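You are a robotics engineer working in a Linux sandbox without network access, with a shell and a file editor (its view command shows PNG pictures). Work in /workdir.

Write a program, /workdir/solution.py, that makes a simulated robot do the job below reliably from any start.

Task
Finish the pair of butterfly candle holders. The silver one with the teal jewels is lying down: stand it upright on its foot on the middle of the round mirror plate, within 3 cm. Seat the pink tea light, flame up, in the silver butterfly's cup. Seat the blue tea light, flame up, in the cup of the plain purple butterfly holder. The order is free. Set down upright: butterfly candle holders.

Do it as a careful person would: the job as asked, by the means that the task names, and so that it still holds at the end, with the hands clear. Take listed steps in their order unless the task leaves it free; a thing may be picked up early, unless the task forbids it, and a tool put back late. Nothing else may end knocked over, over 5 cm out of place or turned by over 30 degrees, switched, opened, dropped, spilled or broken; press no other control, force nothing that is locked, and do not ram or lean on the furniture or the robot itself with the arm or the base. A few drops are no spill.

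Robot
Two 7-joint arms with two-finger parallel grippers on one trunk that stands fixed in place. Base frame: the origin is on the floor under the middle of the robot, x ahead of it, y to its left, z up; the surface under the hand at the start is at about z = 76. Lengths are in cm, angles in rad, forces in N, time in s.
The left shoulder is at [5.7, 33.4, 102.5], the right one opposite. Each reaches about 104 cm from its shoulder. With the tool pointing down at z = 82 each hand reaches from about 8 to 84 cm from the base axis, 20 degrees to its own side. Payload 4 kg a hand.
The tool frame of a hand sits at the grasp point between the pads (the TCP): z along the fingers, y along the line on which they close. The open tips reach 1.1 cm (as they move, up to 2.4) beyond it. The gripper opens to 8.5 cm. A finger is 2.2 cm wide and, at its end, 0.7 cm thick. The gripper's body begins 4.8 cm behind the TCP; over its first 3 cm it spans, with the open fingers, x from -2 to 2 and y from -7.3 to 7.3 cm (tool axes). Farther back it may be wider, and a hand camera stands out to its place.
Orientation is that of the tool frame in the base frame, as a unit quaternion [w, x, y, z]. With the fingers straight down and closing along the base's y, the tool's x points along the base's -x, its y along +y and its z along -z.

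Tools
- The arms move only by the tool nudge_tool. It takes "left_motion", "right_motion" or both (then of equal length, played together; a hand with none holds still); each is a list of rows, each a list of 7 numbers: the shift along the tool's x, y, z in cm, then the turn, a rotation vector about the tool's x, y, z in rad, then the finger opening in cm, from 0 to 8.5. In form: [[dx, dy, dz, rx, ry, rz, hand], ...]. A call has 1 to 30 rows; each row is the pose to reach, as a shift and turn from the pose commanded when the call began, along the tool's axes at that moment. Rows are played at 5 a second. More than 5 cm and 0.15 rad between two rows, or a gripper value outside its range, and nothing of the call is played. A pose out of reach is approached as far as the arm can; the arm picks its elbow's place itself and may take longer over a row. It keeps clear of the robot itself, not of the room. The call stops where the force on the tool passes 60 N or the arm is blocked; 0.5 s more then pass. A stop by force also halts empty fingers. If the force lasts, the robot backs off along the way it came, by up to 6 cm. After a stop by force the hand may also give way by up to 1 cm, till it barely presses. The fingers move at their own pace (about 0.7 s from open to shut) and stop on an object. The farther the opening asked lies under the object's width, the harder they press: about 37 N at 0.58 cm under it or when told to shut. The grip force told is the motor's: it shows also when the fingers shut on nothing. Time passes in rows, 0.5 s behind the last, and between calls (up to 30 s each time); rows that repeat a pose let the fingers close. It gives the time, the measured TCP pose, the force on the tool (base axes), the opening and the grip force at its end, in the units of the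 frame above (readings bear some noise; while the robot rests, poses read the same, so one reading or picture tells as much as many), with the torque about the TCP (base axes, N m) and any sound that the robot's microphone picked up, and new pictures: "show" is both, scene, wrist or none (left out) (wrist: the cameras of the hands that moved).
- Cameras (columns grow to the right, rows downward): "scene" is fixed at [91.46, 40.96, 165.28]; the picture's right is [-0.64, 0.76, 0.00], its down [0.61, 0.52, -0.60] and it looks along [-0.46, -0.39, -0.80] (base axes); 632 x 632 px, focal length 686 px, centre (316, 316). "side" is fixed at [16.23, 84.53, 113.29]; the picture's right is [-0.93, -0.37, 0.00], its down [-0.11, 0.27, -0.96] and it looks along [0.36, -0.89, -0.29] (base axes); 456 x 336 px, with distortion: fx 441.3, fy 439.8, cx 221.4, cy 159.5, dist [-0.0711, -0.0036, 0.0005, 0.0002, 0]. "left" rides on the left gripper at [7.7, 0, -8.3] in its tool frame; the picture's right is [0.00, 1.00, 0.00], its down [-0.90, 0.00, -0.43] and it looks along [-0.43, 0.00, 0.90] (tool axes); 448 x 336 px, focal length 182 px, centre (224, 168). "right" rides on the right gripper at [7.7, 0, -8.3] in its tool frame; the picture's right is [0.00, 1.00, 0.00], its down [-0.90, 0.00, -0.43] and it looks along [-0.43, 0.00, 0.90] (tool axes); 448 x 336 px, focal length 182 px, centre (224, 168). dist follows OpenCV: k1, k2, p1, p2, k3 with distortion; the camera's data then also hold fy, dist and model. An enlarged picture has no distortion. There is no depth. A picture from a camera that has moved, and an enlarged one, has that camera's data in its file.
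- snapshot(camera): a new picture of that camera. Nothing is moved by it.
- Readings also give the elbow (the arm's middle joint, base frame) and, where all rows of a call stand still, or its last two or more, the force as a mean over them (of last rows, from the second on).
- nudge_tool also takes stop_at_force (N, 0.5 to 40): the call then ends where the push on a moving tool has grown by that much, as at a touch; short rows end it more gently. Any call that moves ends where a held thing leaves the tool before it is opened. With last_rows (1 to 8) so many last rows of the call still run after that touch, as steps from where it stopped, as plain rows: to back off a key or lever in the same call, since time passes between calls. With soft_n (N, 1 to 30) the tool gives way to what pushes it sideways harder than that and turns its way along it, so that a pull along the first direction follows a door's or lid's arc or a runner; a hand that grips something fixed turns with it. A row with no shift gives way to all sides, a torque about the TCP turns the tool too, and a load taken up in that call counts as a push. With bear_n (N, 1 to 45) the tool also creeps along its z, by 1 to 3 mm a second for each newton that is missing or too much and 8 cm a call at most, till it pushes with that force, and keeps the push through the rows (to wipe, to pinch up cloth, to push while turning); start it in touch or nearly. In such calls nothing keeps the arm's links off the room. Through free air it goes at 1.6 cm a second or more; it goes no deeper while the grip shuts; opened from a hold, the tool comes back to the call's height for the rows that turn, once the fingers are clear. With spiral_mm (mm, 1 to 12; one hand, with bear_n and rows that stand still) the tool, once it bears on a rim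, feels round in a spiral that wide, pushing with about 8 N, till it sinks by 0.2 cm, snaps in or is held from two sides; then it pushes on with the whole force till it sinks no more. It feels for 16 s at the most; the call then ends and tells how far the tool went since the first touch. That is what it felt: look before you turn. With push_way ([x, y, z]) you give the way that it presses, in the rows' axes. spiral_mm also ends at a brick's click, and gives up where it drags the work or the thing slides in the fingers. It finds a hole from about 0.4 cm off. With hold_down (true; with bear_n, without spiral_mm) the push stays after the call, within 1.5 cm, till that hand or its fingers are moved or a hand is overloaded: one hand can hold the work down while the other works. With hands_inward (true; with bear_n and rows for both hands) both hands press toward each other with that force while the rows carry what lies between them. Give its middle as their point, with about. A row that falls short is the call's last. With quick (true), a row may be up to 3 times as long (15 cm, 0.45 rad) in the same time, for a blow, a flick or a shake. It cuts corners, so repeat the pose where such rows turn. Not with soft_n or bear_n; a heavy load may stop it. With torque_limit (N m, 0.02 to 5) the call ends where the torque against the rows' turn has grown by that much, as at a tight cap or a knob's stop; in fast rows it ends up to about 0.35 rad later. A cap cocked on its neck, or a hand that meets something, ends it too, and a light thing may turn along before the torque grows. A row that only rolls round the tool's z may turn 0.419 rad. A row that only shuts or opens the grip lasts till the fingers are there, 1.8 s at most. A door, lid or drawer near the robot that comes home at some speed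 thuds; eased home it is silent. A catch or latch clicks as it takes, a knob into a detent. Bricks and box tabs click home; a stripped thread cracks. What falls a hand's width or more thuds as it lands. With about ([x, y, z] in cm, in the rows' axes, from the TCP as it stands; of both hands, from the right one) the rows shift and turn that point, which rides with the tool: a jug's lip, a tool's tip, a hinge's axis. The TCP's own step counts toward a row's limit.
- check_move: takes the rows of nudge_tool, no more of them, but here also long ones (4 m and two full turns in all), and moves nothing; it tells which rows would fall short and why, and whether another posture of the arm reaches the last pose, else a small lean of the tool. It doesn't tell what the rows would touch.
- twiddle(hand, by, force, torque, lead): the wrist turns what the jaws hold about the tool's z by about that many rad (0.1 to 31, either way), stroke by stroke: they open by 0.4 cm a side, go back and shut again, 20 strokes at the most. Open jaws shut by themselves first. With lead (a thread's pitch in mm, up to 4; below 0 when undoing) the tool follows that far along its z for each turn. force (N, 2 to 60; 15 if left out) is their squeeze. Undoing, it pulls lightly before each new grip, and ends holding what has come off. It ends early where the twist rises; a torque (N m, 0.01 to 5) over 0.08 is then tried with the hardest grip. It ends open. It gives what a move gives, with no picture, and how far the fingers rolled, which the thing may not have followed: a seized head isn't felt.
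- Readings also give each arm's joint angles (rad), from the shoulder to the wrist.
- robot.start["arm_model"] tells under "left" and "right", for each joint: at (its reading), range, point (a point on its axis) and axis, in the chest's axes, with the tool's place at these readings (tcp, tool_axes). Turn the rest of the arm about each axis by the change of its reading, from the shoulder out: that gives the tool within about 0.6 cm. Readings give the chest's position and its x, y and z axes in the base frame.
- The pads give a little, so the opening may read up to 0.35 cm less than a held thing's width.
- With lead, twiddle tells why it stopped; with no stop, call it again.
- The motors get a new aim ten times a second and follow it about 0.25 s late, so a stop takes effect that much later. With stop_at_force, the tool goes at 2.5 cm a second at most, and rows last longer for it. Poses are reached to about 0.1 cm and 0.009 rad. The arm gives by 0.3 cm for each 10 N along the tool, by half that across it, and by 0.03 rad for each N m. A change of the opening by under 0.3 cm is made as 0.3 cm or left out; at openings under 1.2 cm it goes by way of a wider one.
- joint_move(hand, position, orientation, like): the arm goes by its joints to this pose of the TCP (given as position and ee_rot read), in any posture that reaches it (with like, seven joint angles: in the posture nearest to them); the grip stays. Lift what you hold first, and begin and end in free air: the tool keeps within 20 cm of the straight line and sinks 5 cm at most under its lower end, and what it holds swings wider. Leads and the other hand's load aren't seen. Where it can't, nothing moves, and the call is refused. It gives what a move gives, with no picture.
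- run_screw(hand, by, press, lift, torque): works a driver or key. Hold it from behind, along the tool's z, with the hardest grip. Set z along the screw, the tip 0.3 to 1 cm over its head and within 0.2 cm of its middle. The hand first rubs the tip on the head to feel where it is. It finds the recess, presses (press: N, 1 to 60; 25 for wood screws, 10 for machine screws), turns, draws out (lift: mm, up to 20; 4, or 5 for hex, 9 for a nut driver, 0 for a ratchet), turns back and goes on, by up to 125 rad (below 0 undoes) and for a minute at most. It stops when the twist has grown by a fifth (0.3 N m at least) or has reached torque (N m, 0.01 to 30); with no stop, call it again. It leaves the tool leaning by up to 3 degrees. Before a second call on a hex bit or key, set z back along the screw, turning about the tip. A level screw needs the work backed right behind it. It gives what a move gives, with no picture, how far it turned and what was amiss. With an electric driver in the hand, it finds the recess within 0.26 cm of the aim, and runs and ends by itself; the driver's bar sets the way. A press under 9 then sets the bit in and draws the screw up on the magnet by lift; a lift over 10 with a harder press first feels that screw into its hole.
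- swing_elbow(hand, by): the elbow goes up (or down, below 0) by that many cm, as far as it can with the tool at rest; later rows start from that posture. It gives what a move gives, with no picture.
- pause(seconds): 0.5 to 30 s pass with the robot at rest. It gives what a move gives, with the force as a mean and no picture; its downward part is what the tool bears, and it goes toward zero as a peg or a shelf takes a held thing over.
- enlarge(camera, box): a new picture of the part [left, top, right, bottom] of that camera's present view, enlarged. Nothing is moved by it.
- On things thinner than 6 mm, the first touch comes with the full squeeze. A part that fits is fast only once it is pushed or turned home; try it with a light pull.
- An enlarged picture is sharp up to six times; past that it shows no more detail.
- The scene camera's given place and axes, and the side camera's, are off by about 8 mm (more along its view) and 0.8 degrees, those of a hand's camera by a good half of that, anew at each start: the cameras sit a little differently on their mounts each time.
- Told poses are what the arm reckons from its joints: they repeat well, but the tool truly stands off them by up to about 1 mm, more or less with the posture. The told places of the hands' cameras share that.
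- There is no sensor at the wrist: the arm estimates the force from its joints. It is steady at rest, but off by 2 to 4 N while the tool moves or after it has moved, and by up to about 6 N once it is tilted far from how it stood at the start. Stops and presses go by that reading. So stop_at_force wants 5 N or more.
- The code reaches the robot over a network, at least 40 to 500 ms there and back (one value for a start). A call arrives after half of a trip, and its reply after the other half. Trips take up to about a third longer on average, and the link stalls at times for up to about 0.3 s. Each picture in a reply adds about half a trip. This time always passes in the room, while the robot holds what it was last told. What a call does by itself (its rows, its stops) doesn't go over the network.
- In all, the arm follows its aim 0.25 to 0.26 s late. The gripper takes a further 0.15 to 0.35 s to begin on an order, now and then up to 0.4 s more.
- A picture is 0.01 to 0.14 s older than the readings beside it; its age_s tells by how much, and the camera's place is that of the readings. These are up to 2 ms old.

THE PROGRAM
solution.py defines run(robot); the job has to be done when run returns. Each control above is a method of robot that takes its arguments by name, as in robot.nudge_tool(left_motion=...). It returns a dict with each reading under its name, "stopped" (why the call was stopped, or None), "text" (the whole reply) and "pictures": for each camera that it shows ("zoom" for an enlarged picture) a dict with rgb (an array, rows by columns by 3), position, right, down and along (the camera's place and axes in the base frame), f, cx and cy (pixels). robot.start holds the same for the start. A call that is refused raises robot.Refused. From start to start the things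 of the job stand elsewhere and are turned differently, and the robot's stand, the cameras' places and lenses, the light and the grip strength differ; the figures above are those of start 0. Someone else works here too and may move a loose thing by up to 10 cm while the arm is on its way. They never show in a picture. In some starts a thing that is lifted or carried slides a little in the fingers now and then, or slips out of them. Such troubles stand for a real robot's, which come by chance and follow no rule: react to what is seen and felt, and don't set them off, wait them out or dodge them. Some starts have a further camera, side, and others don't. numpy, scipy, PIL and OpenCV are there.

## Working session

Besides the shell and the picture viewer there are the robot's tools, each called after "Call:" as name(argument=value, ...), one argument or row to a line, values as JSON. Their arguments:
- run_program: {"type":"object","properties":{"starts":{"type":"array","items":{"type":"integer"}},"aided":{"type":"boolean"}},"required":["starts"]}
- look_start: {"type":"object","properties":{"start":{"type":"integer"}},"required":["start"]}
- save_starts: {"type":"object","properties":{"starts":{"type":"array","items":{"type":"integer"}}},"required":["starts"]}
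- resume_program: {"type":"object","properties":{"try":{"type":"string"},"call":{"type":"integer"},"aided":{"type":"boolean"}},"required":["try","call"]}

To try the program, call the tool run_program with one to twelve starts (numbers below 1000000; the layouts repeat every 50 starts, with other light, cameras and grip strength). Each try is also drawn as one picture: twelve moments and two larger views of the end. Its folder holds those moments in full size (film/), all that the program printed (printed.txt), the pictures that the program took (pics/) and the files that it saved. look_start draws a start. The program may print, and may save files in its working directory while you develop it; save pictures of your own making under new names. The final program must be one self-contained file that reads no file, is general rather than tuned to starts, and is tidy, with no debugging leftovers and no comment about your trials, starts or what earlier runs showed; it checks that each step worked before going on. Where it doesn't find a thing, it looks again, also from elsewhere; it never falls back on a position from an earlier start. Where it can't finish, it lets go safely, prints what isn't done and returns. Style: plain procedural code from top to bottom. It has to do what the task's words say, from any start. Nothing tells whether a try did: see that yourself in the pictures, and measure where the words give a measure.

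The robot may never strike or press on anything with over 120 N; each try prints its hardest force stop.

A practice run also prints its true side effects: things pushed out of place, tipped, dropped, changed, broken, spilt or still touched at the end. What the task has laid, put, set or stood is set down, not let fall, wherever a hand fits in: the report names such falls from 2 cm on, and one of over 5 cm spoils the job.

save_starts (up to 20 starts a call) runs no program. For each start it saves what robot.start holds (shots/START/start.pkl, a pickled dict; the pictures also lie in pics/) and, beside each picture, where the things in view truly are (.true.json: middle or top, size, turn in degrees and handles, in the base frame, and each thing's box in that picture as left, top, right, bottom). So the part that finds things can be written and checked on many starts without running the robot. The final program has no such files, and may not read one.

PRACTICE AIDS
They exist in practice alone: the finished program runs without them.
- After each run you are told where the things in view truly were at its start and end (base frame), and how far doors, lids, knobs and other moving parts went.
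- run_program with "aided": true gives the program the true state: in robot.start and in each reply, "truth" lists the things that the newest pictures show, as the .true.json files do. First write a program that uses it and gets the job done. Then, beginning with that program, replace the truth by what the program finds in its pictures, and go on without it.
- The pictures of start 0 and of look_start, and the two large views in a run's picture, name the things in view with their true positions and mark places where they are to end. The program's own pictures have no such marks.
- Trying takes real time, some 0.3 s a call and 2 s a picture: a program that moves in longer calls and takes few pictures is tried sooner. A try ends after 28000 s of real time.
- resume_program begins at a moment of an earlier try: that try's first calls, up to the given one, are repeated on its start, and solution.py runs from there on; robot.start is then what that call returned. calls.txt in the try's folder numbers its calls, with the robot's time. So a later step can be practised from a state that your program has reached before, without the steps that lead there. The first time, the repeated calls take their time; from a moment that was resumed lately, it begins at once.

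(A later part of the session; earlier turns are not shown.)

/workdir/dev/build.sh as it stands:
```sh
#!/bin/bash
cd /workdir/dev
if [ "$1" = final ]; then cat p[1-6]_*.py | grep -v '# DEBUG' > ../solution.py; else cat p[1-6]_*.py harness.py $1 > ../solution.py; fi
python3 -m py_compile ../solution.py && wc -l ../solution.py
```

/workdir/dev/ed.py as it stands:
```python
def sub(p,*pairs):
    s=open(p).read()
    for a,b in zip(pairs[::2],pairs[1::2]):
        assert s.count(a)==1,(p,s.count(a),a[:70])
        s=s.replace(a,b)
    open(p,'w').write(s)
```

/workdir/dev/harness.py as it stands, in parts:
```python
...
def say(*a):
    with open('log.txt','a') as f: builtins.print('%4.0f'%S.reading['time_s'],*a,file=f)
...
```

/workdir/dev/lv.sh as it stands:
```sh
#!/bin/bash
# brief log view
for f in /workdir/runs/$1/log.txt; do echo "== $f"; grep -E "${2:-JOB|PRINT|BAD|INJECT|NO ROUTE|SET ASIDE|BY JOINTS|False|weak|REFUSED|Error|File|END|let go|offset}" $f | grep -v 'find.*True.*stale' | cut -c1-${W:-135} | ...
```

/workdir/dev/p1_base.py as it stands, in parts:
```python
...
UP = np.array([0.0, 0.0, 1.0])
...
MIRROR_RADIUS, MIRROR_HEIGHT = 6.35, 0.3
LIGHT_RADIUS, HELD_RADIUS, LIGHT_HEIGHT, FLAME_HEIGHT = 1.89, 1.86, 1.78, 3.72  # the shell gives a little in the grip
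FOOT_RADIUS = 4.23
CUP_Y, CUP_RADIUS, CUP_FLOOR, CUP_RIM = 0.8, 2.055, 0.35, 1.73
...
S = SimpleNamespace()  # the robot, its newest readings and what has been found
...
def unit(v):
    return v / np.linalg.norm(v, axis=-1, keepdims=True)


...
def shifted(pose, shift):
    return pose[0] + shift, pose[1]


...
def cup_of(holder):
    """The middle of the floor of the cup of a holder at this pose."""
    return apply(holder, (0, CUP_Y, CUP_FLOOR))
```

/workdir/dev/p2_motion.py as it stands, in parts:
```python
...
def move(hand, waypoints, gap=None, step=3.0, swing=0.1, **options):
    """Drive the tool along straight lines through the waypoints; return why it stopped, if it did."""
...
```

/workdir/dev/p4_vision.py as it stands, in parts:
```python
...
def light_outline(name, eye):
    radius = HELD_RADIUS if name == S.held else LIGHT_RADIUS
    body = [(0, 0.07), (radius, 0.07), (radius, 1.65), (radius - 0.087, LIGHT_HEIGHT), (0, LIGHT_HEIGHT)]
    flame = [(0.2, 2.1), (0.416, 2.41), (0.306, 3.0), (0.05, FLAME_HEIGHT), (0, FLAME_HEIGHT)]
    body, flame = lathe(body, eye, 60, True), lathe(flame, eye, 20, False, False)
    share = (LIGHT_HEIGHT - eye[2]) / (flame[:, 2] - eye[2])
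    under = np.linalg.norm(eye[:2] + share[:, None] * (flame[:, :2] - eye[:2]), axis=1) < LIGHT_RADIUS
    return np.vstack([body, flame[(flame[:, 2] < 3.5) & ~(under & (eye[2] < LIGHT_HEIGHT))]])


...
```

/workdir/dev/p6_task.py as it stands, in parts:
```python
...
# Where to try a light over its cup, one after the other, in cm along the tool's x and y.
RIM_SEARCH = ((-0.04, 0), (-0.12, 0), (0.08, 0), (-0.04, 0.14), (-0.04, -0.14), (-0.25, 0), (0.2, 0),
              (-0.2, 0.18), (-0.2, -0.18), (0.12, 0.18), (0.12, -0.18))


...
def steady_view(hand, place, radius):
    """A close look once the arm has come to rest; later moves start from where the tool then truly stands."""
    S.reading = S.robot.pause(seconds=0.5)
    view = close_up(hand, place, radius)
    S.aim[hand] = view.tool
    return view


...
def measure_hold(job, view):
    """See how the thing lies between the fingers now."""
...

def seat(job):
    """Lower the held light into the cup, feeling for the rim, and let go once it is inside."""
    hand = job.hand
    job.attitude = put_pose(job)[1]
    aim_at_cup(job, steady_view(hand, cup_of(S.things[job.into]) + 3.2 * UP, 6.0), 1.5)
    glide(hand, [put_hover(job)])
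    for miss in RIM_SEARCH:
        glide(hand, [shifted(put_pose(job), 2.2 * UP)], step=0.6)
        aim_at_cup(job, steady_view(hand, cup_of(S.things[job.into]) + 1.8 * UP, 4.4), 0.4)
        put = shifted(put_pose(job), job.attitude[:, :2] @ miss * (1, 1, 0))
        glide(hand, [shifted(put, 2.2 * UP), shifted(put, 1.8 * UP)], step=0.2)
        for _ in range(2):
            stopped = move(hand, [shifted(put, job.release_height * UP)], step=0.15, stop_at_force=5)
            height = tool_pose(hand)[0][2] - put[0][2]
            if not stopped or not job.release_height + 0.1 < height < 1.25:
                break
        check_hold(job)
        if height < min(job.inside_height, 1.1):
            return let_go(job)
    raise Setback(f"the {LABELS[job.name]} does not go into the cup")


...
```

```bash
cd /workdir/dev; python3 - <<'EOF'
from ed import sub
sub('p1_base.py','''LIGHT_RADIUS, HELD_RADIUS, LIGHT_HEIGHT, FLAME_HEIGHT = 1.89, 1.86, 1.78, 3.72  # the shell gives a little in the grip
''','''LIGHT_RADIUS, LIGHT_HEIGHT, FLAME_HEIGHT = 1.885, 1.78, 3.72
HELD_RADIUS = {"blue": 1.87, "pink": 1.85}  # as a light shows between the fingers
''')
sub('p4_vision.py','radius = HELD_RADIUS if','radius = HELD_RADIUS[name] if')
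sub('p6_task.py',
'''RIM_SEARCH = ((-0.04, 0), (-0.12, 0), (0.08, 0), (-0.04, 0.14), (-0.04, -0.14), (-0.25, 0), (0.2, 0),
              (-0.2, 0.18), (-0.2, -0.18), (0.12, 0.18), (0.12, -0.18))
''','''RIM_SEARCH = ((0, 0), (-0.12, 0), (0.12, 0), (0, 0.14), (0, -0.14), (-0.25, 0), (0.25, 0),
              (-0.16, 0.18), (-0.16, -0.18), (0.16, 0.18), (0.16, -0.18))
''',
'''def seat(job):
''','''def ease_off_rim(job):
    """A light whose edge has met the rim tips in the fingers; move it toward its low side to bring that edge inside."""
    measure_hold(job, steady_view(job.hand, cup_of(S.things[job.into]) + 1.8 * UP, 4.4))
    bottom, R = S.things[job.name]
    slope, off = R[:, 2] * (1, 1, 0), (cup_of(S.things[job.into]) - bottom) * (1, 1, 0)
    if np.linalg.norm(slope) > 0.06 and np.linalg.norm(off) < 1:
        move(job.hand, [shifted(S.aim[job.hand], off + 0.15 * unit(slope))], step=0.15, stop_at_force=8)


def seat(job):
''',
'''        if height < min(job.inside_height, 1.1):
''','''        if height < min(job.inside_height, 1.1):
            ease_off_rim(job)
''')
EOF
cat > x_miss.py <<'EOF'

# ---- practice only: begin each seating off centre
_seat3=seat; _RS=RIM_SEARCH; M=SimpleNamespace(n=0)
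def seat(job):
    global RIM_SEARCH
    M.n+=1; d=(-0.27,0.27)[(M.n+int(S.corner[0]/5))%2]; say('  INJECTED MISS',d)
    RIM_SEARCH=((d,0),)+_RS
    return _seat3(job)
EOF
./build.sh x_miss.py
```

```text
1562 ../solution.py
```

Call:
run_program(
  starts=[28,31,32,33],
  aided=true,
)

```text
start 28: the program ran to its end; ended at 267 s after 152 calls; force stops 0; side effects: none; picture: runs/020_start28/film.png
truly, at the start (base frame, cm): jewelled butterfly candle holder middle [72.9, 5.3, 77.8], turned 154.0 degrees; mirror candle plate top [42.5, -2.8, 76.3], turned -81.0 degrees; pink battery tea light middle [59.0, 9.2, 77.8], turned 108.0 degrees; tea light cup top [75.1, 9.7, 79.0], turned 154.0 degrees; blue battery tea light middle [40.9, 11.6, 77.8], turned 161.0 degrees; plain holder cup top [49.6, -38.9, 76.4], turned -140.0 degrees; hot glue stick middle [66.9, -34.0, 87.3], turned 10.0 degrees; glue gun switch middle [68.9, -33.6, 89.3], slid to 0.0 (shut 0.0, open 0.7); plain butterfly candle holder middle [49.2, -38.2, 81.4], turned -148.0 degrees; hot glue stick middle [66.7, -17.3, 76.5], turned 123.0 degrees; glue gun trigger middle [70.8, -33.3, 83.8], slid to -0.0 (shut 0.0, open 0.8); hot glue stick middle [67.7, -16.6, 76.5], turned 128.0 degrees; cordless glue gun middle [72.6, -33.0, 82.5], turned 10.0 degrees; mirror candle plate middle [42.5, -2.8, 76.1], turned -81.0 degrees; silicone glue mat middle [71.7, -29.4, 76.1], turned -88.0 degrees; three-stone rhinestone strip middle [65.5, 10.2, 76.1], turned -144.0 degrees
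truly, at the end (base frame, cm): jewelled butterfly candle holder middle [42.9, -3.1, 81.7], turned 27.0 degrees; mirror candle plate top [42.5, -2.8, 76.3], turned -81.0 degrees; pink battery tea light middle [42.6, -2.4, 78.5], turned -138.0 degrees; tea light cup top [42.6, -2.4, 76.7], turned 27.0 degrees; blue battery tea light middle [49.7, -39.0, 78.2], turned 105.0 degrees; plain holder cup top [49.7, -39.0, 76.4], turned -140.0 degrees; lamp arm middle [82.9, -41.1, 117.2], turned to 0.0 degrees (shut -60.0, open 60.0); glue gun switch middle [68.9, -33.6, 89.3], slid to 0.0 (shut 0.0, open 0.7); hot glue stick middle [66.9, -34.0, 87.3], turned 10.0 degrees; glue gun trigger middle [70.8, -33.3, 83.8], slid to -0.0 (shut 0.0, open 0.8); cordless glue gun middle [72.6, -33.0, 82.5], turned 10.0 degrees
truly, parts that move: glue gun switch slides from 0 (shut) to 7 (open) mm: 0 at the start, 0 to 0 on the way, 0 at the end; glue gun trigger slides from 0 (shut) to 8 (open) mm: -0 at the start, -0 to -0 on the way, -0 at the end; lamp arm turns from -60 (shut) to 60 (open) degrees: 0 at the start, 0 to 0 on the way, 0 at the end; tweezers leg turns from 0 (shut) to 4 (open) degrees: -0 at the start, -0 to -0 on the way, -0 at the end
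Done: the silver holder stands on the mirror and both tea lights are seated.

start 31: the program ran to its end; ended at 530 s after 295 calls; force stops 0; side effects: none; picture: runs/020_start31/film.png
truly, at the start (base frame, cm): jewelled butterfly candle holder middle [82.9, 5.3, 77.8], turned 154.0 degrees; mirror candle plate top [57.2, 0.4, 76.3], turned -171.0 degrees; pink battery tea light middle [61.6, 35.1, 77.8], turned -11.0 degrees; tea light cup top [85.1, 9.7, 79.0], turned 154.0 degrees; blue battery tea light middle [58.6, 25.5, 77.8], turned -53.0 degrees; plain holder cup top [57.1, -48.6, 76.4], turned 133.0 degrees; mirror candle plate middle [57.2, 0.4, 76.1], turned -171.0 degrees; tweezers leg middle [77.0, 23.4, 76.4], turned to -0.0 degrees (shut 0.0, open 4.0); tweezers middle [77.7, 22.9, 76.5], turned 7.0 degrees; wax gem picker middle [79.0, 26.5, 76.3], turned -4.0 degrees; spare rhinestone sheet middle [79.0, 34.5, 76.0], turned -86.0 degrees; large rhinestone sheet middle [81.5, 15.0, 76.0], turned -72.0 degrees; hot glue stick middle [76.9, -34.0, 87.3], turned 10.0 degrees; glue gun switch middle [78.9, -33.6, 89.3], slid to 0.0 (shut 0.0, open 0.7); plain butterfly candle holder middle [57.8, -48.1, 81.4], turned 125.0 degrees; hot glue stick middle [76.7, -17.3, 76.5], turned 123.0 degrees
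truly, at the end (base frame, cm): jewelled butterfly candle holder middle [57.4, 0.8, 81.7], turned -75.0 degrees; mirror candle plate top [57.2, 0.4, 76.3], turned -171.0 degrees; pink battery tea light middle [58.2, 1.0, 78.5], turned 3.0 degrees; tea light cup top [58.2, 1.0, 76.7], turned -75.0 degrees; blue battery tea light middle [57.1, -48.6, 78.2], turned -66.0 degrees; plain holder cup top [57.2, -48.6, 76.4], turned 134.0 degrees; glue gun switch middle [78.9, -33.6, 89.3], slid to 0.0 (shut 0.0, open 0.7); hot glue stick middle [76.9, -34.0, 87.3], turned 10.0 degrees; lamp arm middle [92.9, -41.1, 117.2], turned to 0.0 degrees (shut -60.0, open 60.0)
truly, parts that move: tweezers leg turns from 0 (shut) to 4 (open) degrees: -0 at the start, -0 to -0 on the way, -0 at the end; glue gun switch slides from 0 (shut) to 7 (open) mm: 0 at the start, 0 to 0 on the way, 0 at the end; lamp arm turns from -60 (shut) to 60 (open) degrees: 0 at the start, 0 to 0 on the way, 0 at the end; glue gun trigger slides from 0 (shut) to 8 (open) mm: -0 at the start, -0 to -0 on the way, -0 at the end
Setback: the blue tea light is not where it was
Setback: the right arm finds no clear way
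Setback: the right arm finds no clear way
Done: the silver holder stands on the mirror and both tea lights are seated.

start 32: the program ran to its end; ended at 1226 s after 727 calls; force stops 0; side effects: none; picture: runs/020_start32/film.png
truly, at the start (base frame, cm): jewelled butterfly candle holder middle [77.9, 5.3, 77.8], turned 154.0 degrees; mirror candle plate top [47.9, -5.0, 76.3], turned -152.0 degrees; pink battery tea light middle [62.3, 29.1, 77.8], turned -86.0 degrees; tea light cup top [80.1, 9.7, 79.0], turned 154.0 degrees; blue battery tea light middle [56.4, 21.1, 77.8], turned -176.0 degrees; plain holder cup top [57.9, -26.0, 76.4], turned 45.0 degrees; mirror candle plate middle [47.9, -5.0, 76.1], turned -152.0 degrees; plain butterfly candle holder middle [58.4, -26.6, 81.4], turned 37.0 degrees; tweezers leg middle [72.0, 23.3, 76.4], turned to -0.0 degrees (shut 0.0, open 4.0); tweezers middle [72.7, 22.9, 76.5], turned 7.0 degrees; three-stone rhinestone strip middle [72.2, 16.2, 76.1], turned 121.0 degrees; seven-stone rhinestone strip middle [69.0, 34.1, 76.1], turned -86.0 degrees; three-stone rhinestone strip middle [72.6, 16.6, 76.1], turned 105.0 degrees; three-stone rhinestone strip middle [70.5, 10.2, 76.1], turned -144.0 degrees; three-stone rhinestone strip middle [72.5, 14.8, 76.1], turned 112.0 degrees; three-stone rhinestone strip middle [73.1, 16.8, 76.1], turned 108.0 degrees
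truly, at the end (base frame, cm): jewelled butterfly candle holder middle [47.9, -5.1, 81.7], turned -16.0 degrees; mirror candle plate top [47.9, -5.0, 76.3], turned -152.0 degrees; pink battery tea light middle [48.1, -4.4, 78.5], turned 86.0 degrees; tea light cup top [48.1, -4.3, 76.7], turned -16.0 degrees; blue battery tea light middle [57.9, -26.0, 78.2], turned -72.0 degrees; plain holder cup top [57.9, -26.0, 76.4], turned 45.0 degrees; lamp arm middle [87.9, -41.1, 117.2], turned to 0.0 degrees (shut -60.0, open 60.0); glue gun switch middle [73.9, -33.6, 89.3], slid to 0.0 (shut 0.0, open 0.7); hot glue stick middle [71.9, -34.0, 87.3], turned 10.0 degrees; plain butterfly candle holder middle [58.4, -26.6, 81.4], turned 37.0 degrees
truly, parts that move: tweezers leg turns from 0 (shut) to 4 (open) degrees: -0 at the start, -0 to -0 on the way, -0 at the end; glue gun switch slides from 0 (shut) to 7 (open) mm: 0 at the start, 0 to 0 on the way, 0 at the end; glue gun trigger slides from 0 (shut) to 8 (open) mm: -0 at the start, -0 to -0 on the way, -0 at the end; lamp arm turns from -60 (shut) to 60 (open) degrees: 0 at the start, 0 to 0 on the way, 0 at the end
Setback: the blue tea light has slid in the fingers
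Setback: the pink tea light has slid in the fingers
Setback: the pink tea light has slid in the fingers
Setback: the pink tea light has slid in the fingers
Setback: the pink tea light is not where it was
Could not set it aside: the left arm stopped: out of reach
Setback: the left arm stopped: out of reach
Setback: the pink tea light has slid in the fingers
Setback: the pink tea light has slid in the fingers
Setback: the pink tea light has slid in the fingers
Done: the silver holder stands on the mirror and both tea lights are seated.

start 33: the program ran to its end; ended at 356 s after 199 calls; force stops 0; side effects: none; picture: runs/020_start33/film.png
truly, at the start (base frame, cm): jewelled butterfly candle holder middle [77.9, 5.3, 77.8], turned 154.0 degrees; mirror candle plate top [55.3, -0.2, 76.3], turned -57.0 degrees; pink battery tea light middle [57.4, 17.6, 77.8], turned -149.0 degrees; tea light cup top [80.1, 9.7, 79.0], turned 154.0 degrees; blue battery tea light middle [58.9, 45.9, 77.8], turned 175.0 degrees; plain holder cup top [60.4, -42.1, 76.4], turned 101.0 degrees; tweezers leg middle [72.0, 23.3, 76.4], turned to -0.0 degrees (shut 0.0, open 4.0); tweezers middle [72.7, 22.9, 76.5], turned 7.0 degrees; mirror candle plate middle [55.3, -0.2, 76.1], turned -57.0 degrees; seven-stone rhinestone strip middle [69.0, 34.1, 76.1], turned -86.0 degrees; wax gem picker middle [74.0, 26.5, 76.3], turned -4.0 degrees; seven-stone rhinestone strip middle [71.0, 34.3, 76.1], turned -86.0 degrees; seven-stone rhinestone strip middle [73.0, 34.4, 76.1], turned -86.0 degrees; spare rhinestone sheet middle [74.0, 34.5, 76.0], turned -86.0 degrees; large rhinestone sheet middle [76.5, 15.0, 76.0], turned -73.0 degrees; seven-stone rhinestone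 strip middle [75.0, 34.6, 76.1], turned -86.0 degrees
truly, at the end (base frame, cm): jewelled butterfly candle holder middle [55.3, 0.1, 81.7], turned -150.0 degrees; mirror candle plate top [55.3, -0.2, 76.3], turned -57.0 degrees; pink battery tea light middle [55.7, -0.6, 78.5], turned 153.0 degrees; tea light cup top [55.7, -0.6, 76.7], turned -150.0 degrees; blue battery tea light middle [60.3, -42.1, 78.2], turned -3.0 degrees; plain holder cup top [60.4, -42.1, 76.4], turned 101.0 degrees; lamp arm middle [87.9, -41.1, 117.2], turned to 0.0 degrees (shut -60.0, open 60.0); glue gun switch middle [73.9, -33.6, 89.3], slid to 0.0 (shut 0.0, open 0.7); hot glue stick middle [71.9, -34.0, 87.3], turned 10.0 degrees
truly, parts that move: tweezers leg turns from 0 (shut) to 4 (open) degrees: -0 at the start, -0 to -0 on the way, -0 at the end; glue gun switch slides from 0 (shut) to 7 (open) mm: 0 at the start, 0 to 0 on the way, 0 at the end; glue gun trigger slides from 0 (shut) to 8 (open) mm: -0 at the start, -0 to -0 on the way, -0 at the end; lamp arm turns from -60 (shut) to 60 (open) degrees: 0 at the start, 0 to 0 on the way, 0 at the end
Done: the silver holder stands on the mirror and both tea lights are seated.
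```

```bash
cd /workdir/dev; ./lv.sh '020_*' 'JOB|PRINT|BAD|INJ|REFUSED|NO ROUTE|SET ASIDE|BY JOINTS|False|weak|Error|File|let go|stop|hold (blue|pink)' | sed 's/stopped in row.*//' | cut -c1-120
```

```text
== /workdir/runs/020_start28/log.txt
   8 JOB blue right into purple score 1.00 chain 0.97 cost 0.00 goal [ 49.71 -38.8   76.34] 32 cpu 13
  73   INJECTED MISS -0.27
  74     hold blue #12 gap 3.78 10.3 [-0.02 -0.   -0.03] [ 0.14 -0.27 -0.05] err [0.01 0.09 0.03] 0.9deg
  79     hold blue #13 gap 3.78 10.0 [-0.02 -0.   -0.04] [ 0.08 -0.2  -0.04] err [-0.02  0.07  0.02] 0.8deg
  84     hold blue #14 gap 3.78 9.4 [-0.24  0.02 -0.03] [ -0.7  -12.5    0.14] err [-0.3   0.14  0.03] 20.5deg BAD
  86   let go at [ 0.47 -0.63  0.86] None
 111 JOB silver right into None score 0.80 chain 0.80 cost 0.00 goal [42.71 -2.83 76.24] 120 cpu 21
 168     stop right 
 168   let go at [ 0.03 -0.    0.14] 
 185 JOB pink left into silver score 1.00 chain 0.85 cost 0.00 goal [42.41 -2.19 76.7 ] -152 cpu 30
 233   INJECTED MISS 0.27
 234     hold pink #38 gap 3.78 9.7 [ 0.07 -0.   -0.04] [ 0.08 -0.77 -0.02] err [-0.01  0.02  0.01] 2.5deg
 239     hold pink #39 gap 3.78 9.6 [ 0.07 -0.01 -0.04] [ 0.16 -0.69 -0.04] err [-0.07 -0.    0.02] 2.0deg
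 244     hold pink #40 gap 3.78 10.2 [ 0.32  0.01 -0.16] [-0.71 13.67  0.35] err [ 0.02  0.06 -0.04] 4.7deg
 246   let go at [ 0.38 -0.75  1.15] None
 266 PRINT Done: the silver holder stands on the mirror and both tea lights are seated.
== /workdir/runs/020_start31/log.txt
   8 JOB blue left into None score 1.00 chain 1.00 cost 0.00 goal [ 54.04 -15.    76.  ] 90 cpu 24
  78     hold blue #12 gap 3.72 11.4 [0.03 0.01 0.18] [-0.07  0.76  0.  ] err [ 0.07  0.02 -0.12] 1.7deg
  82     stop left 
  82   let go at [-0.04  0.01 -0.05] 
 108   find silver weak 0.38 [82.74  5.28 79.24] tilt 1.97 err [-0.16 -0.02  0.03] 0.2deg
 140 JOB blue right into purple score 1.00 chain 0.99 cost 0.00 goal [ 57.15 -48.53  76.35] -55 cpu 43
 176     track blue r #26 share 0.02 err [0.52 7.36 0.05] 0.0deg BAD
 184 PRINT Setback: the blue tea light is not where it was
 201 JOB blue right into purple score 1.00 chain 0.87 cost 0.01 goal [ 57.15 -48.53  76.35] 95 cpu 52
 244   INJECTED MISS -0.27
 245     hold blue #39 gap 3.69 14.1 [0.06 0.   0.43] [-0.05 -1.88  0.03] err [ 0.07 -0.04 -0.02] 3.7deg
 249     hold blue #40 gap 3.69 13.8 [ 0.05 -0.    0.45] [ 0.01 -1.76  0.  ] err [ 0.09  0.01 -0.13] 3.6deg
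 253     stop right 
 255     hold blue #41 gap 3.69 13.5 [0.05 0.   0.45] [-0.05 -2.    0.02] err [ 0.07 -0.02 -0.08] 3.8deg
 261     hold blue #42 gap 3.69 13.4 [ 0.01 -0.01  0.46] [ 0.19 -2.75 -0.04] err [ 0.07  0.01 -0.1 ] 6.0deg
 261   let go at [ 0.01 -0.    0.51] None
 278 JOB silver right into None score 0.80 chain 0.71 cost 0.00 goal [57.42  0.76 76.23] 15 cpu 63
 296   REFUSED right from [-0.19, 0.545, -0.665, 1.028, -1.754, -1.55, -0.04] to [-0.139, 0.638, -0.568, 1.142, -0.98, -
 296   REFUSED right from [-0.19, 0.545, -0.665, 1.028, -1.754, -1.55, -0.04] to [-0.237, 0.601, -0.643, 1.193, -0.788, 
 296   REFUSED right from [-0.19, 0.545, -0.665, 1.028, -1.754, -1.55, -0.04] to [-0.304, 0.598, -0.699, 1.336, -0.873, 
 296   REFUSED right from [-0.19, 0.545, -0.665, 1.028, -1.754, -1.55, -0.04] to [-0.158, 0.685, -0.531, 1.143, -0.97, -
 300 PRINT Setback: the right arm finds no clear way
 311 JOB silver right into None score 0.80 chain 0.71 cost 0.07 goal [57.42  0.76 76.23] 15 cpu 72
 332   REFUSED right from [-0.183, 0.784, -0.737, 0.977, -0.974, -1.426, 0.36] to [-0.16, 0.977, -0.754, 1.031, -0.035, 
 332   REFUSED right from [-0.183, 0.784, -0.737, 0.977, -0.974, -1.426, 0.36] to [-0.107, 0.878, -0.513, 1.018, -0.066,
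 332   REFUSED right from [-0.183, 0.784, -0.737, 0.977, -0.974, -1.426, 0.36] to [-0.146, 0.909, -0.633, 0.967, -0.133,
 332   REFUSED right from [-0.183, 0.784, -0.737, 0.977, -0.974, -1.426, 0.36] to [-0.129, 0.95, -0.643, 0.982, -0.075, 
 350 JOB silver right into None score 0.80 chain 0.71 cost 0.04 goal [57.42  0.76 76.23] 15 cpu 79
 416     stop right 
 416   let go at [0.04 0.08 0.1 ] 
 441 JOB pink left into silver score 1.00 chain 0.88 cost 0.00 goal [58.17  1.01 76.74] 105 cpu 87
 485   INJECTED MISS 0.27
 486     hold pink #80 gap 3.72 11.7 [0.09 0.01 0.04] [-0.23 -0.49  0.06] err [ 0.08  0.05 -0.08] 0.9deg
 490     hold pink #81 gap 3.72 11.8 [0.09 0.   0.05] [-0.14 -0.42  0.04] err [ 0.11  0.04 -0.06] 0.4deg
 494     stop left 
 496     hold pink #82 gap 3.72 11.3 [0.11 0.01 0.04] [-0.21  0.28  0.06] err [ 0.14  0.09 -0.02] 0.9deg
 502     hold pink #83 gap 3.72 12.5 [0.14 0.01 0.02] [-0.24  0.63  0.07] err [ 0.19  0.02 -0.02] 0.5deg
 502   let go at [-0.03  0.    0.93] None
 529 PRINT Done: the silver holder stands on the mirror and both tea lights are seated.
== /workdir/runs/020_start32/log.txt
   8 JOB blue right into purple score 1.00 chain 0.98 cost 0.00 goal [ 58.14 -25.88  76.37] 37 cpu 17
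  68   INJECTED MISS 0.27
  70     hold blue #13 gap 3.77 9.6 [ 0.06  0.   -0.15] [-0.37  0.39  0.14] err [-0.02  0.06 -0.02] 0.2deg
  74     hold blue #14 gap 3.77 9.1 [ 0.07  0.   -0.15] [-0.27  0.46  0.11] err [-0.06  0.08  0.  ] 1.1deg
  81     hold blue #15 gap 3.77 9.7 [ 0.14 -0.   -0.18] [-0.08  5.65  0.04] err [-0.11  0.09  0.06] 7.2deg BAD
  83   SET ASIDE
  93     hold blue #16 gap 3.77 9.5 [ 0.1  -0.   -0.14] [-0.08  5.21  0.04] err [-0.12  0.02  0.01] 0.4deg
  97     stop right 
  97   let go at [ 0.03  0.07 -0.01] 
 102 PRINT Setback: the blue tea light has slid in the fingers
 117 JOB blue right into purple score 1.00 chain 0.96 cost 0.00 goal [ 57.87 -25.91  76.44] -113 cpu 26
 168   INJECTED MISS -0.27
 169     hold blue #28 gap 3.77 10.0 [ 0.02 -0.   -0.09] [-0.12 -0.46  0.05] err [-0.07  0.05  0.09] 1.7deg
 174     hold blue #29 gap 3.77 9.4 [ 0.02 -0.   -0.09] [ 0.08 -0.39 -0.01] err [-0.02  0.09  0.06] 0.3deg
 178     stop right 
 180     hold blue #30 gap 3.77 9.5 [-0.01 -0.   -0.09] [-0.09 -1.72  0.04] err [-0.03  0.04  0.03] 3.0deg
 185     hold blue #31 gap 3.77 9.7 [-0.04 -0.02 -0.07] [ 0.3  -2.14 -0.04] err [ 0.03  0.08 -0.02] 3.2deg
 185   let go at [0.08 0.01 0.96] None
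 202 JOB silver right into None score 0.79 chain 0.79 cost 0.00 goal [48.17 -5.01 76.21] 75 cpu 34
 256     stop right 
 256   let go at [0.04 0.07 0.22] 
 274 JOB pink left into silver score 1.00 chain 0.90 cost 0.00 goal [48.28 -4.24 76.72] 165 cpu 42
 326     hold pink #55 gap 3.77 9.4 [ 0.16  0.01 -0.04] [-0.36  0.39  0.11] err [-0.07  0.05  0.  ] 0.2deg
 331     hold pink #56 gap 3.77 9.8 [ 0.16  0.01 -0.05] [-0.48  0.31  0.14] err [0.03 0.08 0.05] 0.3deg
 336     stop left 
 340     hold pink #57 gap 3.77 9.4 [ 0.34  0.   -0.12] [-0.06 11.06  0.02] err [ 0.04  0.34 -0.03] 20.0deg BAD
 353     hold pink #58 gap 3.77 9.5 [ 0.3 -0.  -0.1] [-0.05 10.77  0.03] err [ 0.03  0.03 -0.01] 0.3deg
 357     stop left 
 357   let go at [-0.01  0.08 -0.04] 
 362 PRINT Setback: the pink tea light has slid in the fingers
 379 JOB pink right into silver score 1.00 chain 0.90 cost 0.01 goal [48.38 -3.89 76.68] 75 cpu 52
 423     hold pink #70 gap 3.71 9.8 [ 0.03 -0.01 -0.13] [-0.2  -0.48  0.1 ] err [-0.03  0.1   0.08] 0.8deg
 428     hold pink #71 gap 3.71 9.3 [ 0.04 -0.01 -0.13] [-0.02 -0.3   0.06] err [-0.13  0.14  0.06] 0.5deg
 435     hold pink #72 gap 3.71 9.1 [-0.09 -0.01 -0.15] [-0.12 -8.17  0.07] err [-0.04  0.08  0.11] 1.8deg
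 445     hold pink #73 gap 3.71 8.9 [-0.09 -0.01 -0.14] [-0.08 -8.26  0.06] err [-0.07  0.09  0.1 ] 0.2deg
 450     stop right 
 450   let go at [0.06 0.06 0.08] 
 472 JOB pink right into silver score 1.00 chain 0.90 cost 0.01 goal [48.26 -3.98 76.67] 14 cpu 62
 512     hold pink #85 gap 3.77 9.2 [ 0.06 -0.02 -0.1 ] [ 0.24  0.21 -0.03] err [-0.01  0.09  0.1 ] 1.3deg
 517     hold pink #86 gap 3.77 9.6 [ 0.07 -0.02 -0.1 ] [ 0.31  0.31 -0.05] err [-0.11  0.08  0.1 ] 0.5deg
 523     hold pink #87 gap 3.77 9.9 [ 0.26 -0.03 -0.2 ] [ 1.01 11.5  -0.38] err [0.06 0.28 0.07] 16.9deg BAD
 537     hold pink #88 gap 3.77 9.4 [ 0.23 -0.03 -0.17] [ 0.97 11.2  -0.39] err [-0.12  0.16  0.09] 0.2deg
 542     stop right 
 542   let go at [-0.01  0.04  0.01] 
 561 JOB pink left into silver score 1.00 chain 0.90 cost 0.01 goal [48.27 -3.86 76.7 ] -74 cpu 74
 615     hold pink #100 gap 3.77 9.9 [ 0.08  0.01 -0.1 ] [-0.26  0.26  0.08] err [ 0.05 -0.    0.07] 0.9deg
 619     hold pink #101 gap 3.77 10.2 [ 0.08  0.01 -0.1 ] [-0.31  0.14  0.1 ] err [0.04 0.07 0.03] 1.0deg
 625     hold pink #102 gap 3.77 9.6 [-0.03 -0.01 -0.14] [ 0.35 -8.73 -0.07] err [-0.12 -0.05  0.07] 18.6deg BAD
 627   let go at [0.15 0.56 1.01] None
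 632     track pink l #103 share 0.52 err [-0.21 -0.15  0.49] 40.0deg BAD
 647   find pink True 0.41 [48.45 -3.15 78.99] tilt 0.31 err [-0.21 -0.15  0.49] 40.0deg BAD
 647 JOB pink left into None score 0.94 chain 0.81 cost 0.29 goal [53.24 12.   76.  ] 90 cpu 83
 670     track pink l #111 share 0.55 err [-0.19 -0.43  0.09] 43.7deg BAD
 675     track pink l #112 share 0.55 err [-0.18 -0.41  0.06] 43.9deg BAD
 679     track pink l #113 share 0.52 err [-0.23 -0.45 -0.02] 43.2deg BAD
 688     hold pink #114 gap 3.77 9.4 [-0.23  0.01  0.48] [ -0.34 -22.73   0.09] err [-0.16 -0.41 -0.02] 44.7deg BAD
 692     stop left 
 692   let go at [ 0.01 -0.05  0.03] 
 713 JOB pink left into silver score 1.00 chain 0.89 cost 0.00 goal [48.37 -3.53 76.71] 49 cpu 90
 754     hold pink #127 gap 3.77 9.4 [ 0.12  0.01 -0.07] [-0.18  0.23  0.04] err [0.04 0.04 0.01] 0.1deg
 759     hold pink #128 gap 3.77 9.0 [ 0.11 -0.   -0.06] [ 0.07  0.27 -0.03] err [0.03 0.12 0.08] 0.3deg
 764     hold pink #129 gap 3.77 9.6 [ 0.44  0.02 -0.26] [-0.8  13.92  0.35] err [-0.09  0.31  0.1 ] 14.9deg BAD
 767   let go at [-0.1  -0.84  1.16] None
 772     track pink l #130 share 0.18 err [-0.32 -0.7  -0.56] 22.9deg BAD
 780 PRINT Setback: the pink tea light is not where it was
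 794     search pink r #137 share 0.48 err [-0.    0.24  0.14] 25.4deg BAD
 794   find pink True 0.48 [48.25 -4.32 78.64] tilt 0.35 err [-0.    0.24  0.14] 25.4deg BAD
 794 JOB pink left into None score 0.70 chain 0.61 cost 0.23 goal [57.24  9.   76.  ] 33 cpu 98
 816     track pink l #138 share 0.52 err [-0.11  0.26  0.07] 25.1deg BAD
 820     track pink l #139 share 0.40 err [-0.1   0.27  0.05] 25.0deg BAD
 824     track pink l #140 share 0.36 err [-0.11  0.3   0.  ] 24.9deg BAD
 834     hold pink #141 gap 3.77 9.1 [0.59 0.01 0.08] [-0.22 23.36  0.22] err [ 0.16  0.29 -0.01] 24.8deg BAD
 836     stop left out of reach [58.51  9.37 81.68] [-0.7, 1.8, -1.3]
 842     stop left out of reach [58.31  9.41 85.7 ] [0.4, 0.4, -0.5]
 842 PRINT Could not set it aside: the left arm stopped: out of reach
 846     stop left 
 851     stop left out of reach [58.04  9.45 87.83] [-0.1, 0.4, -2.3]
 851 PRINT Setback: the left arm stopped: out of reach
 870 JOB pink left into silver score 1.00 chain 0.90 cost 0.00 goal [48.21 -4.16 76.67] 136 cpu 105
 914     hold pink #153 gap 3.71 9.8 [ 0.04  0.   -0.11] [-0.01  0.03 -0.01] err [-0.03  0.03  0.03] 0.2deg
 919     hold pink #154 gap 3.71 10.0 [ 0.04  0.   -0.1 ] [-0.04 -0.1   0.01] err [0.04 0.04 0.03] 0.1deg
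 926     hold pink #155 gap 3.71 9.3 [-0.03  0.01 -0.13] [-0.64 -4.52  0.19] err [-0.03 -0.05  0.02] 7.3deg BAD
 935     hold pink #156 gap 3.71 9.4 [-0.07  0.01 -0.1 ] [-0.7  -4.87  0.19] err [0.01 0.02 0.02] 0.5deg
 940     stop left 
 940   let go at [ 0.06  0.01 -0.  ] 
 961 JOB pink right into silver score 1.00 chain 0.90 cost 0.09 goal [48.16 -4.16 76.69] 44 cpu 114
1001     hold pink #168 gap 3.71 9.9 [ 0.04 -0.01 -0.09] [-0.24 -0.15  0.14] err [-0.04  0.07  0.05] 0.6deg
1005     hold pink #169 gap 3.71 9.6 [ 0.05 -0.01 -0.1 ] [-0.2  -0.17  0.13] err [-0.11  0.14  0.1 ] 0.5deg
1012     hold pink #170 gap 3.71 9.3 [ 0.18 -0.   -0.17] [-0.42  7.87  0.22] err [-0.1   0.32  0.09] 13.3deg BAD
1024     hold pink #171 gap 3.71 9.5 [ 0.15 -0.   -0.15] [-0.39  7.66  0.2 ] err [-0.15  0.07  0.02] 0.0deg
1029     stop right 
1029   let go at [0.07 0.04 0.02] 
1048 JOB pink right into silver score 1.00 chain 0.90 cost 0.03 goal [48.06 -4.01 76.69] -16 cpu 125
1092     hold pink #183 gap 3.77 9.2 [ 0.08 -0.01 -0.11] [-0.08 -0.33  0.08] err [-0.09  0.11  0.03] 0.7deg
1096     hold pink #184 gap 3.77 10.0 [ 0.09 -0.02 -0.13] [ 0.01 -0.27  0.06] err [-0.07  0.18  0.13] 0.7deg
1103     hold pink #185 gap 3.77 9.7 [-0.09 -0.03 -0.14] [  0.85 -11.04  -0.03] err [-0.13  0.13  0.12] 0.5deg
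1114     hold pink #186 gap 3.77 9.5 [-0.1  -0.04 -0.13] [  1.17 -11.15  -0.07] err [-0.05  0.18  0.12] 0.8deg
1118     stop right 
1118   let go at [0.09 0.04 0.07] 
1139 JOB pink left into silver score 1.00 chain 0.90 cost 0.01 goal [48.   -4.08 76.69] -166 cpu 135
1187     hold pink #198 gap 3.71 9.4 [ 0.07  0.01 -0.06] [-0.36 -0.05  0.11] err [-0.02  0.09  0.07] 0.6deg
1192     hold pink #199 gap 3.71 9.6 [ 0.07  0.01 -0.05] [-0.38  0.01  0.12] err [0.05 0.1  0.06] 0.5deg
1196     stop left 
1198     hold pink #200 gap 3.71 9.5 [ 0.16 -0.   -0.1 ] [ 0.22  5.45 -0.09] err [0.03 0.13 0.02] 5.8deg
1204     hold pink #201 gap 3.71 9.7 [ 0.19 -0.01 -0.13] [ 0.39  5.47 -0.14] err [-0.04  0.2   0.08] 6.8deg
1205   let go at [ 0.04 -0.12  1.03] None
1225 PRINT Done: the silver holder stands on the mirror and both tea lights are seated.
== /workdir/runs/020_start33/log.txt
   8 JOB blue left into None score 1.00 chain 1.00 cost 0.00 goal [ 49.23 -15.    76.  ] 90 cpu 24
  77     hold blue #12 gap 3.74 15.8 [-0.05  0.01  0.11] [-0.18 -0.51 -0.  ] err [-0.03  0.01 -0.02] 0.3deg
  81     stop left 
  81   let go at [ 0.06  0.03 -0.08] 
 106 JOB blue right into purple score 1.00 chain 0.97 cost 0.00 goal [ 60.47 -41.96  76.4 ] -87 cpu 32
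 162   INJECTED MISS 0.27
 164     hold blue #24 gap 3.74 16.3 [-0.04  0.   -0.03] [-0.22 -0.46  0.09] err [-0.06  0.06 -0.01] 0.7deg
 168     hold blue #25 gap 3.74 15.8 [-0.03  0.   -0.04] [-0.15 -0.25  0.07] err [-0.04  0.04 -0.03] 0.5deg
 172     stop right 
 174     hold blue #26 gap 3.74 16.0 [-0.03 -0.   -0.05] [-0.08  0.29  0.06] err [-0.03  0.02  0.04] 0.5deg
 179     hold blue #27 gap 3.74 15.9 [-0.05 -0.   -0.03] [-0.03 -0.03  0.04] err [-0.07 -0.01 -0.  ] 1.4deg
 179   let go at [ 0.01 -0.02  0.95] None
 198 JOB silver right into None score 0.85 chain 0.85 cost 0.00 goal [55.21  0.12 76.34] -60 cpu 42
 246     stop right 
 246   let go at [0.04 0.05 0.11] 
 264 JOB pink left into silver score 1.00 chain 1.00 cost 0.00 goal [55.55 -0.61 76.78] 30 cpu 56
 318   INJECTED MISS -0.27
 319     hold pink #51 gap 3.71 15.6 [ 0.06  0.   -0.05] [-0.34 -0.06  0.13] err [-0.05 -0.04  0.01] 1.7deg
 323     hold pink #52 gap 3.71 15.5 [ 0.07  0.01 -0.06] [-0.53  0.08  0.18] err [-0.01 -0.04  0.01] 1.7deg
 327     stop left 
 329     hold pink #53 gap 3.71 15.4 [ 0.07  0.01 -0.07] [-0.38  0.01  0.14] err [ 0.01  0.02 -0.01] 1.5deg
 334     hold pink #54 gap 3.71 15.4 [ 0.07  0.01 -0.06] [-0.46 -0.11  0.17] err [-0.02 -0.    0.03] 1.6deg
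 334   let go at [-0.01 -0.04  1.02] None
 355 PRINT Done: the silver holder stands on the mirror and both tea lights are seated.
```

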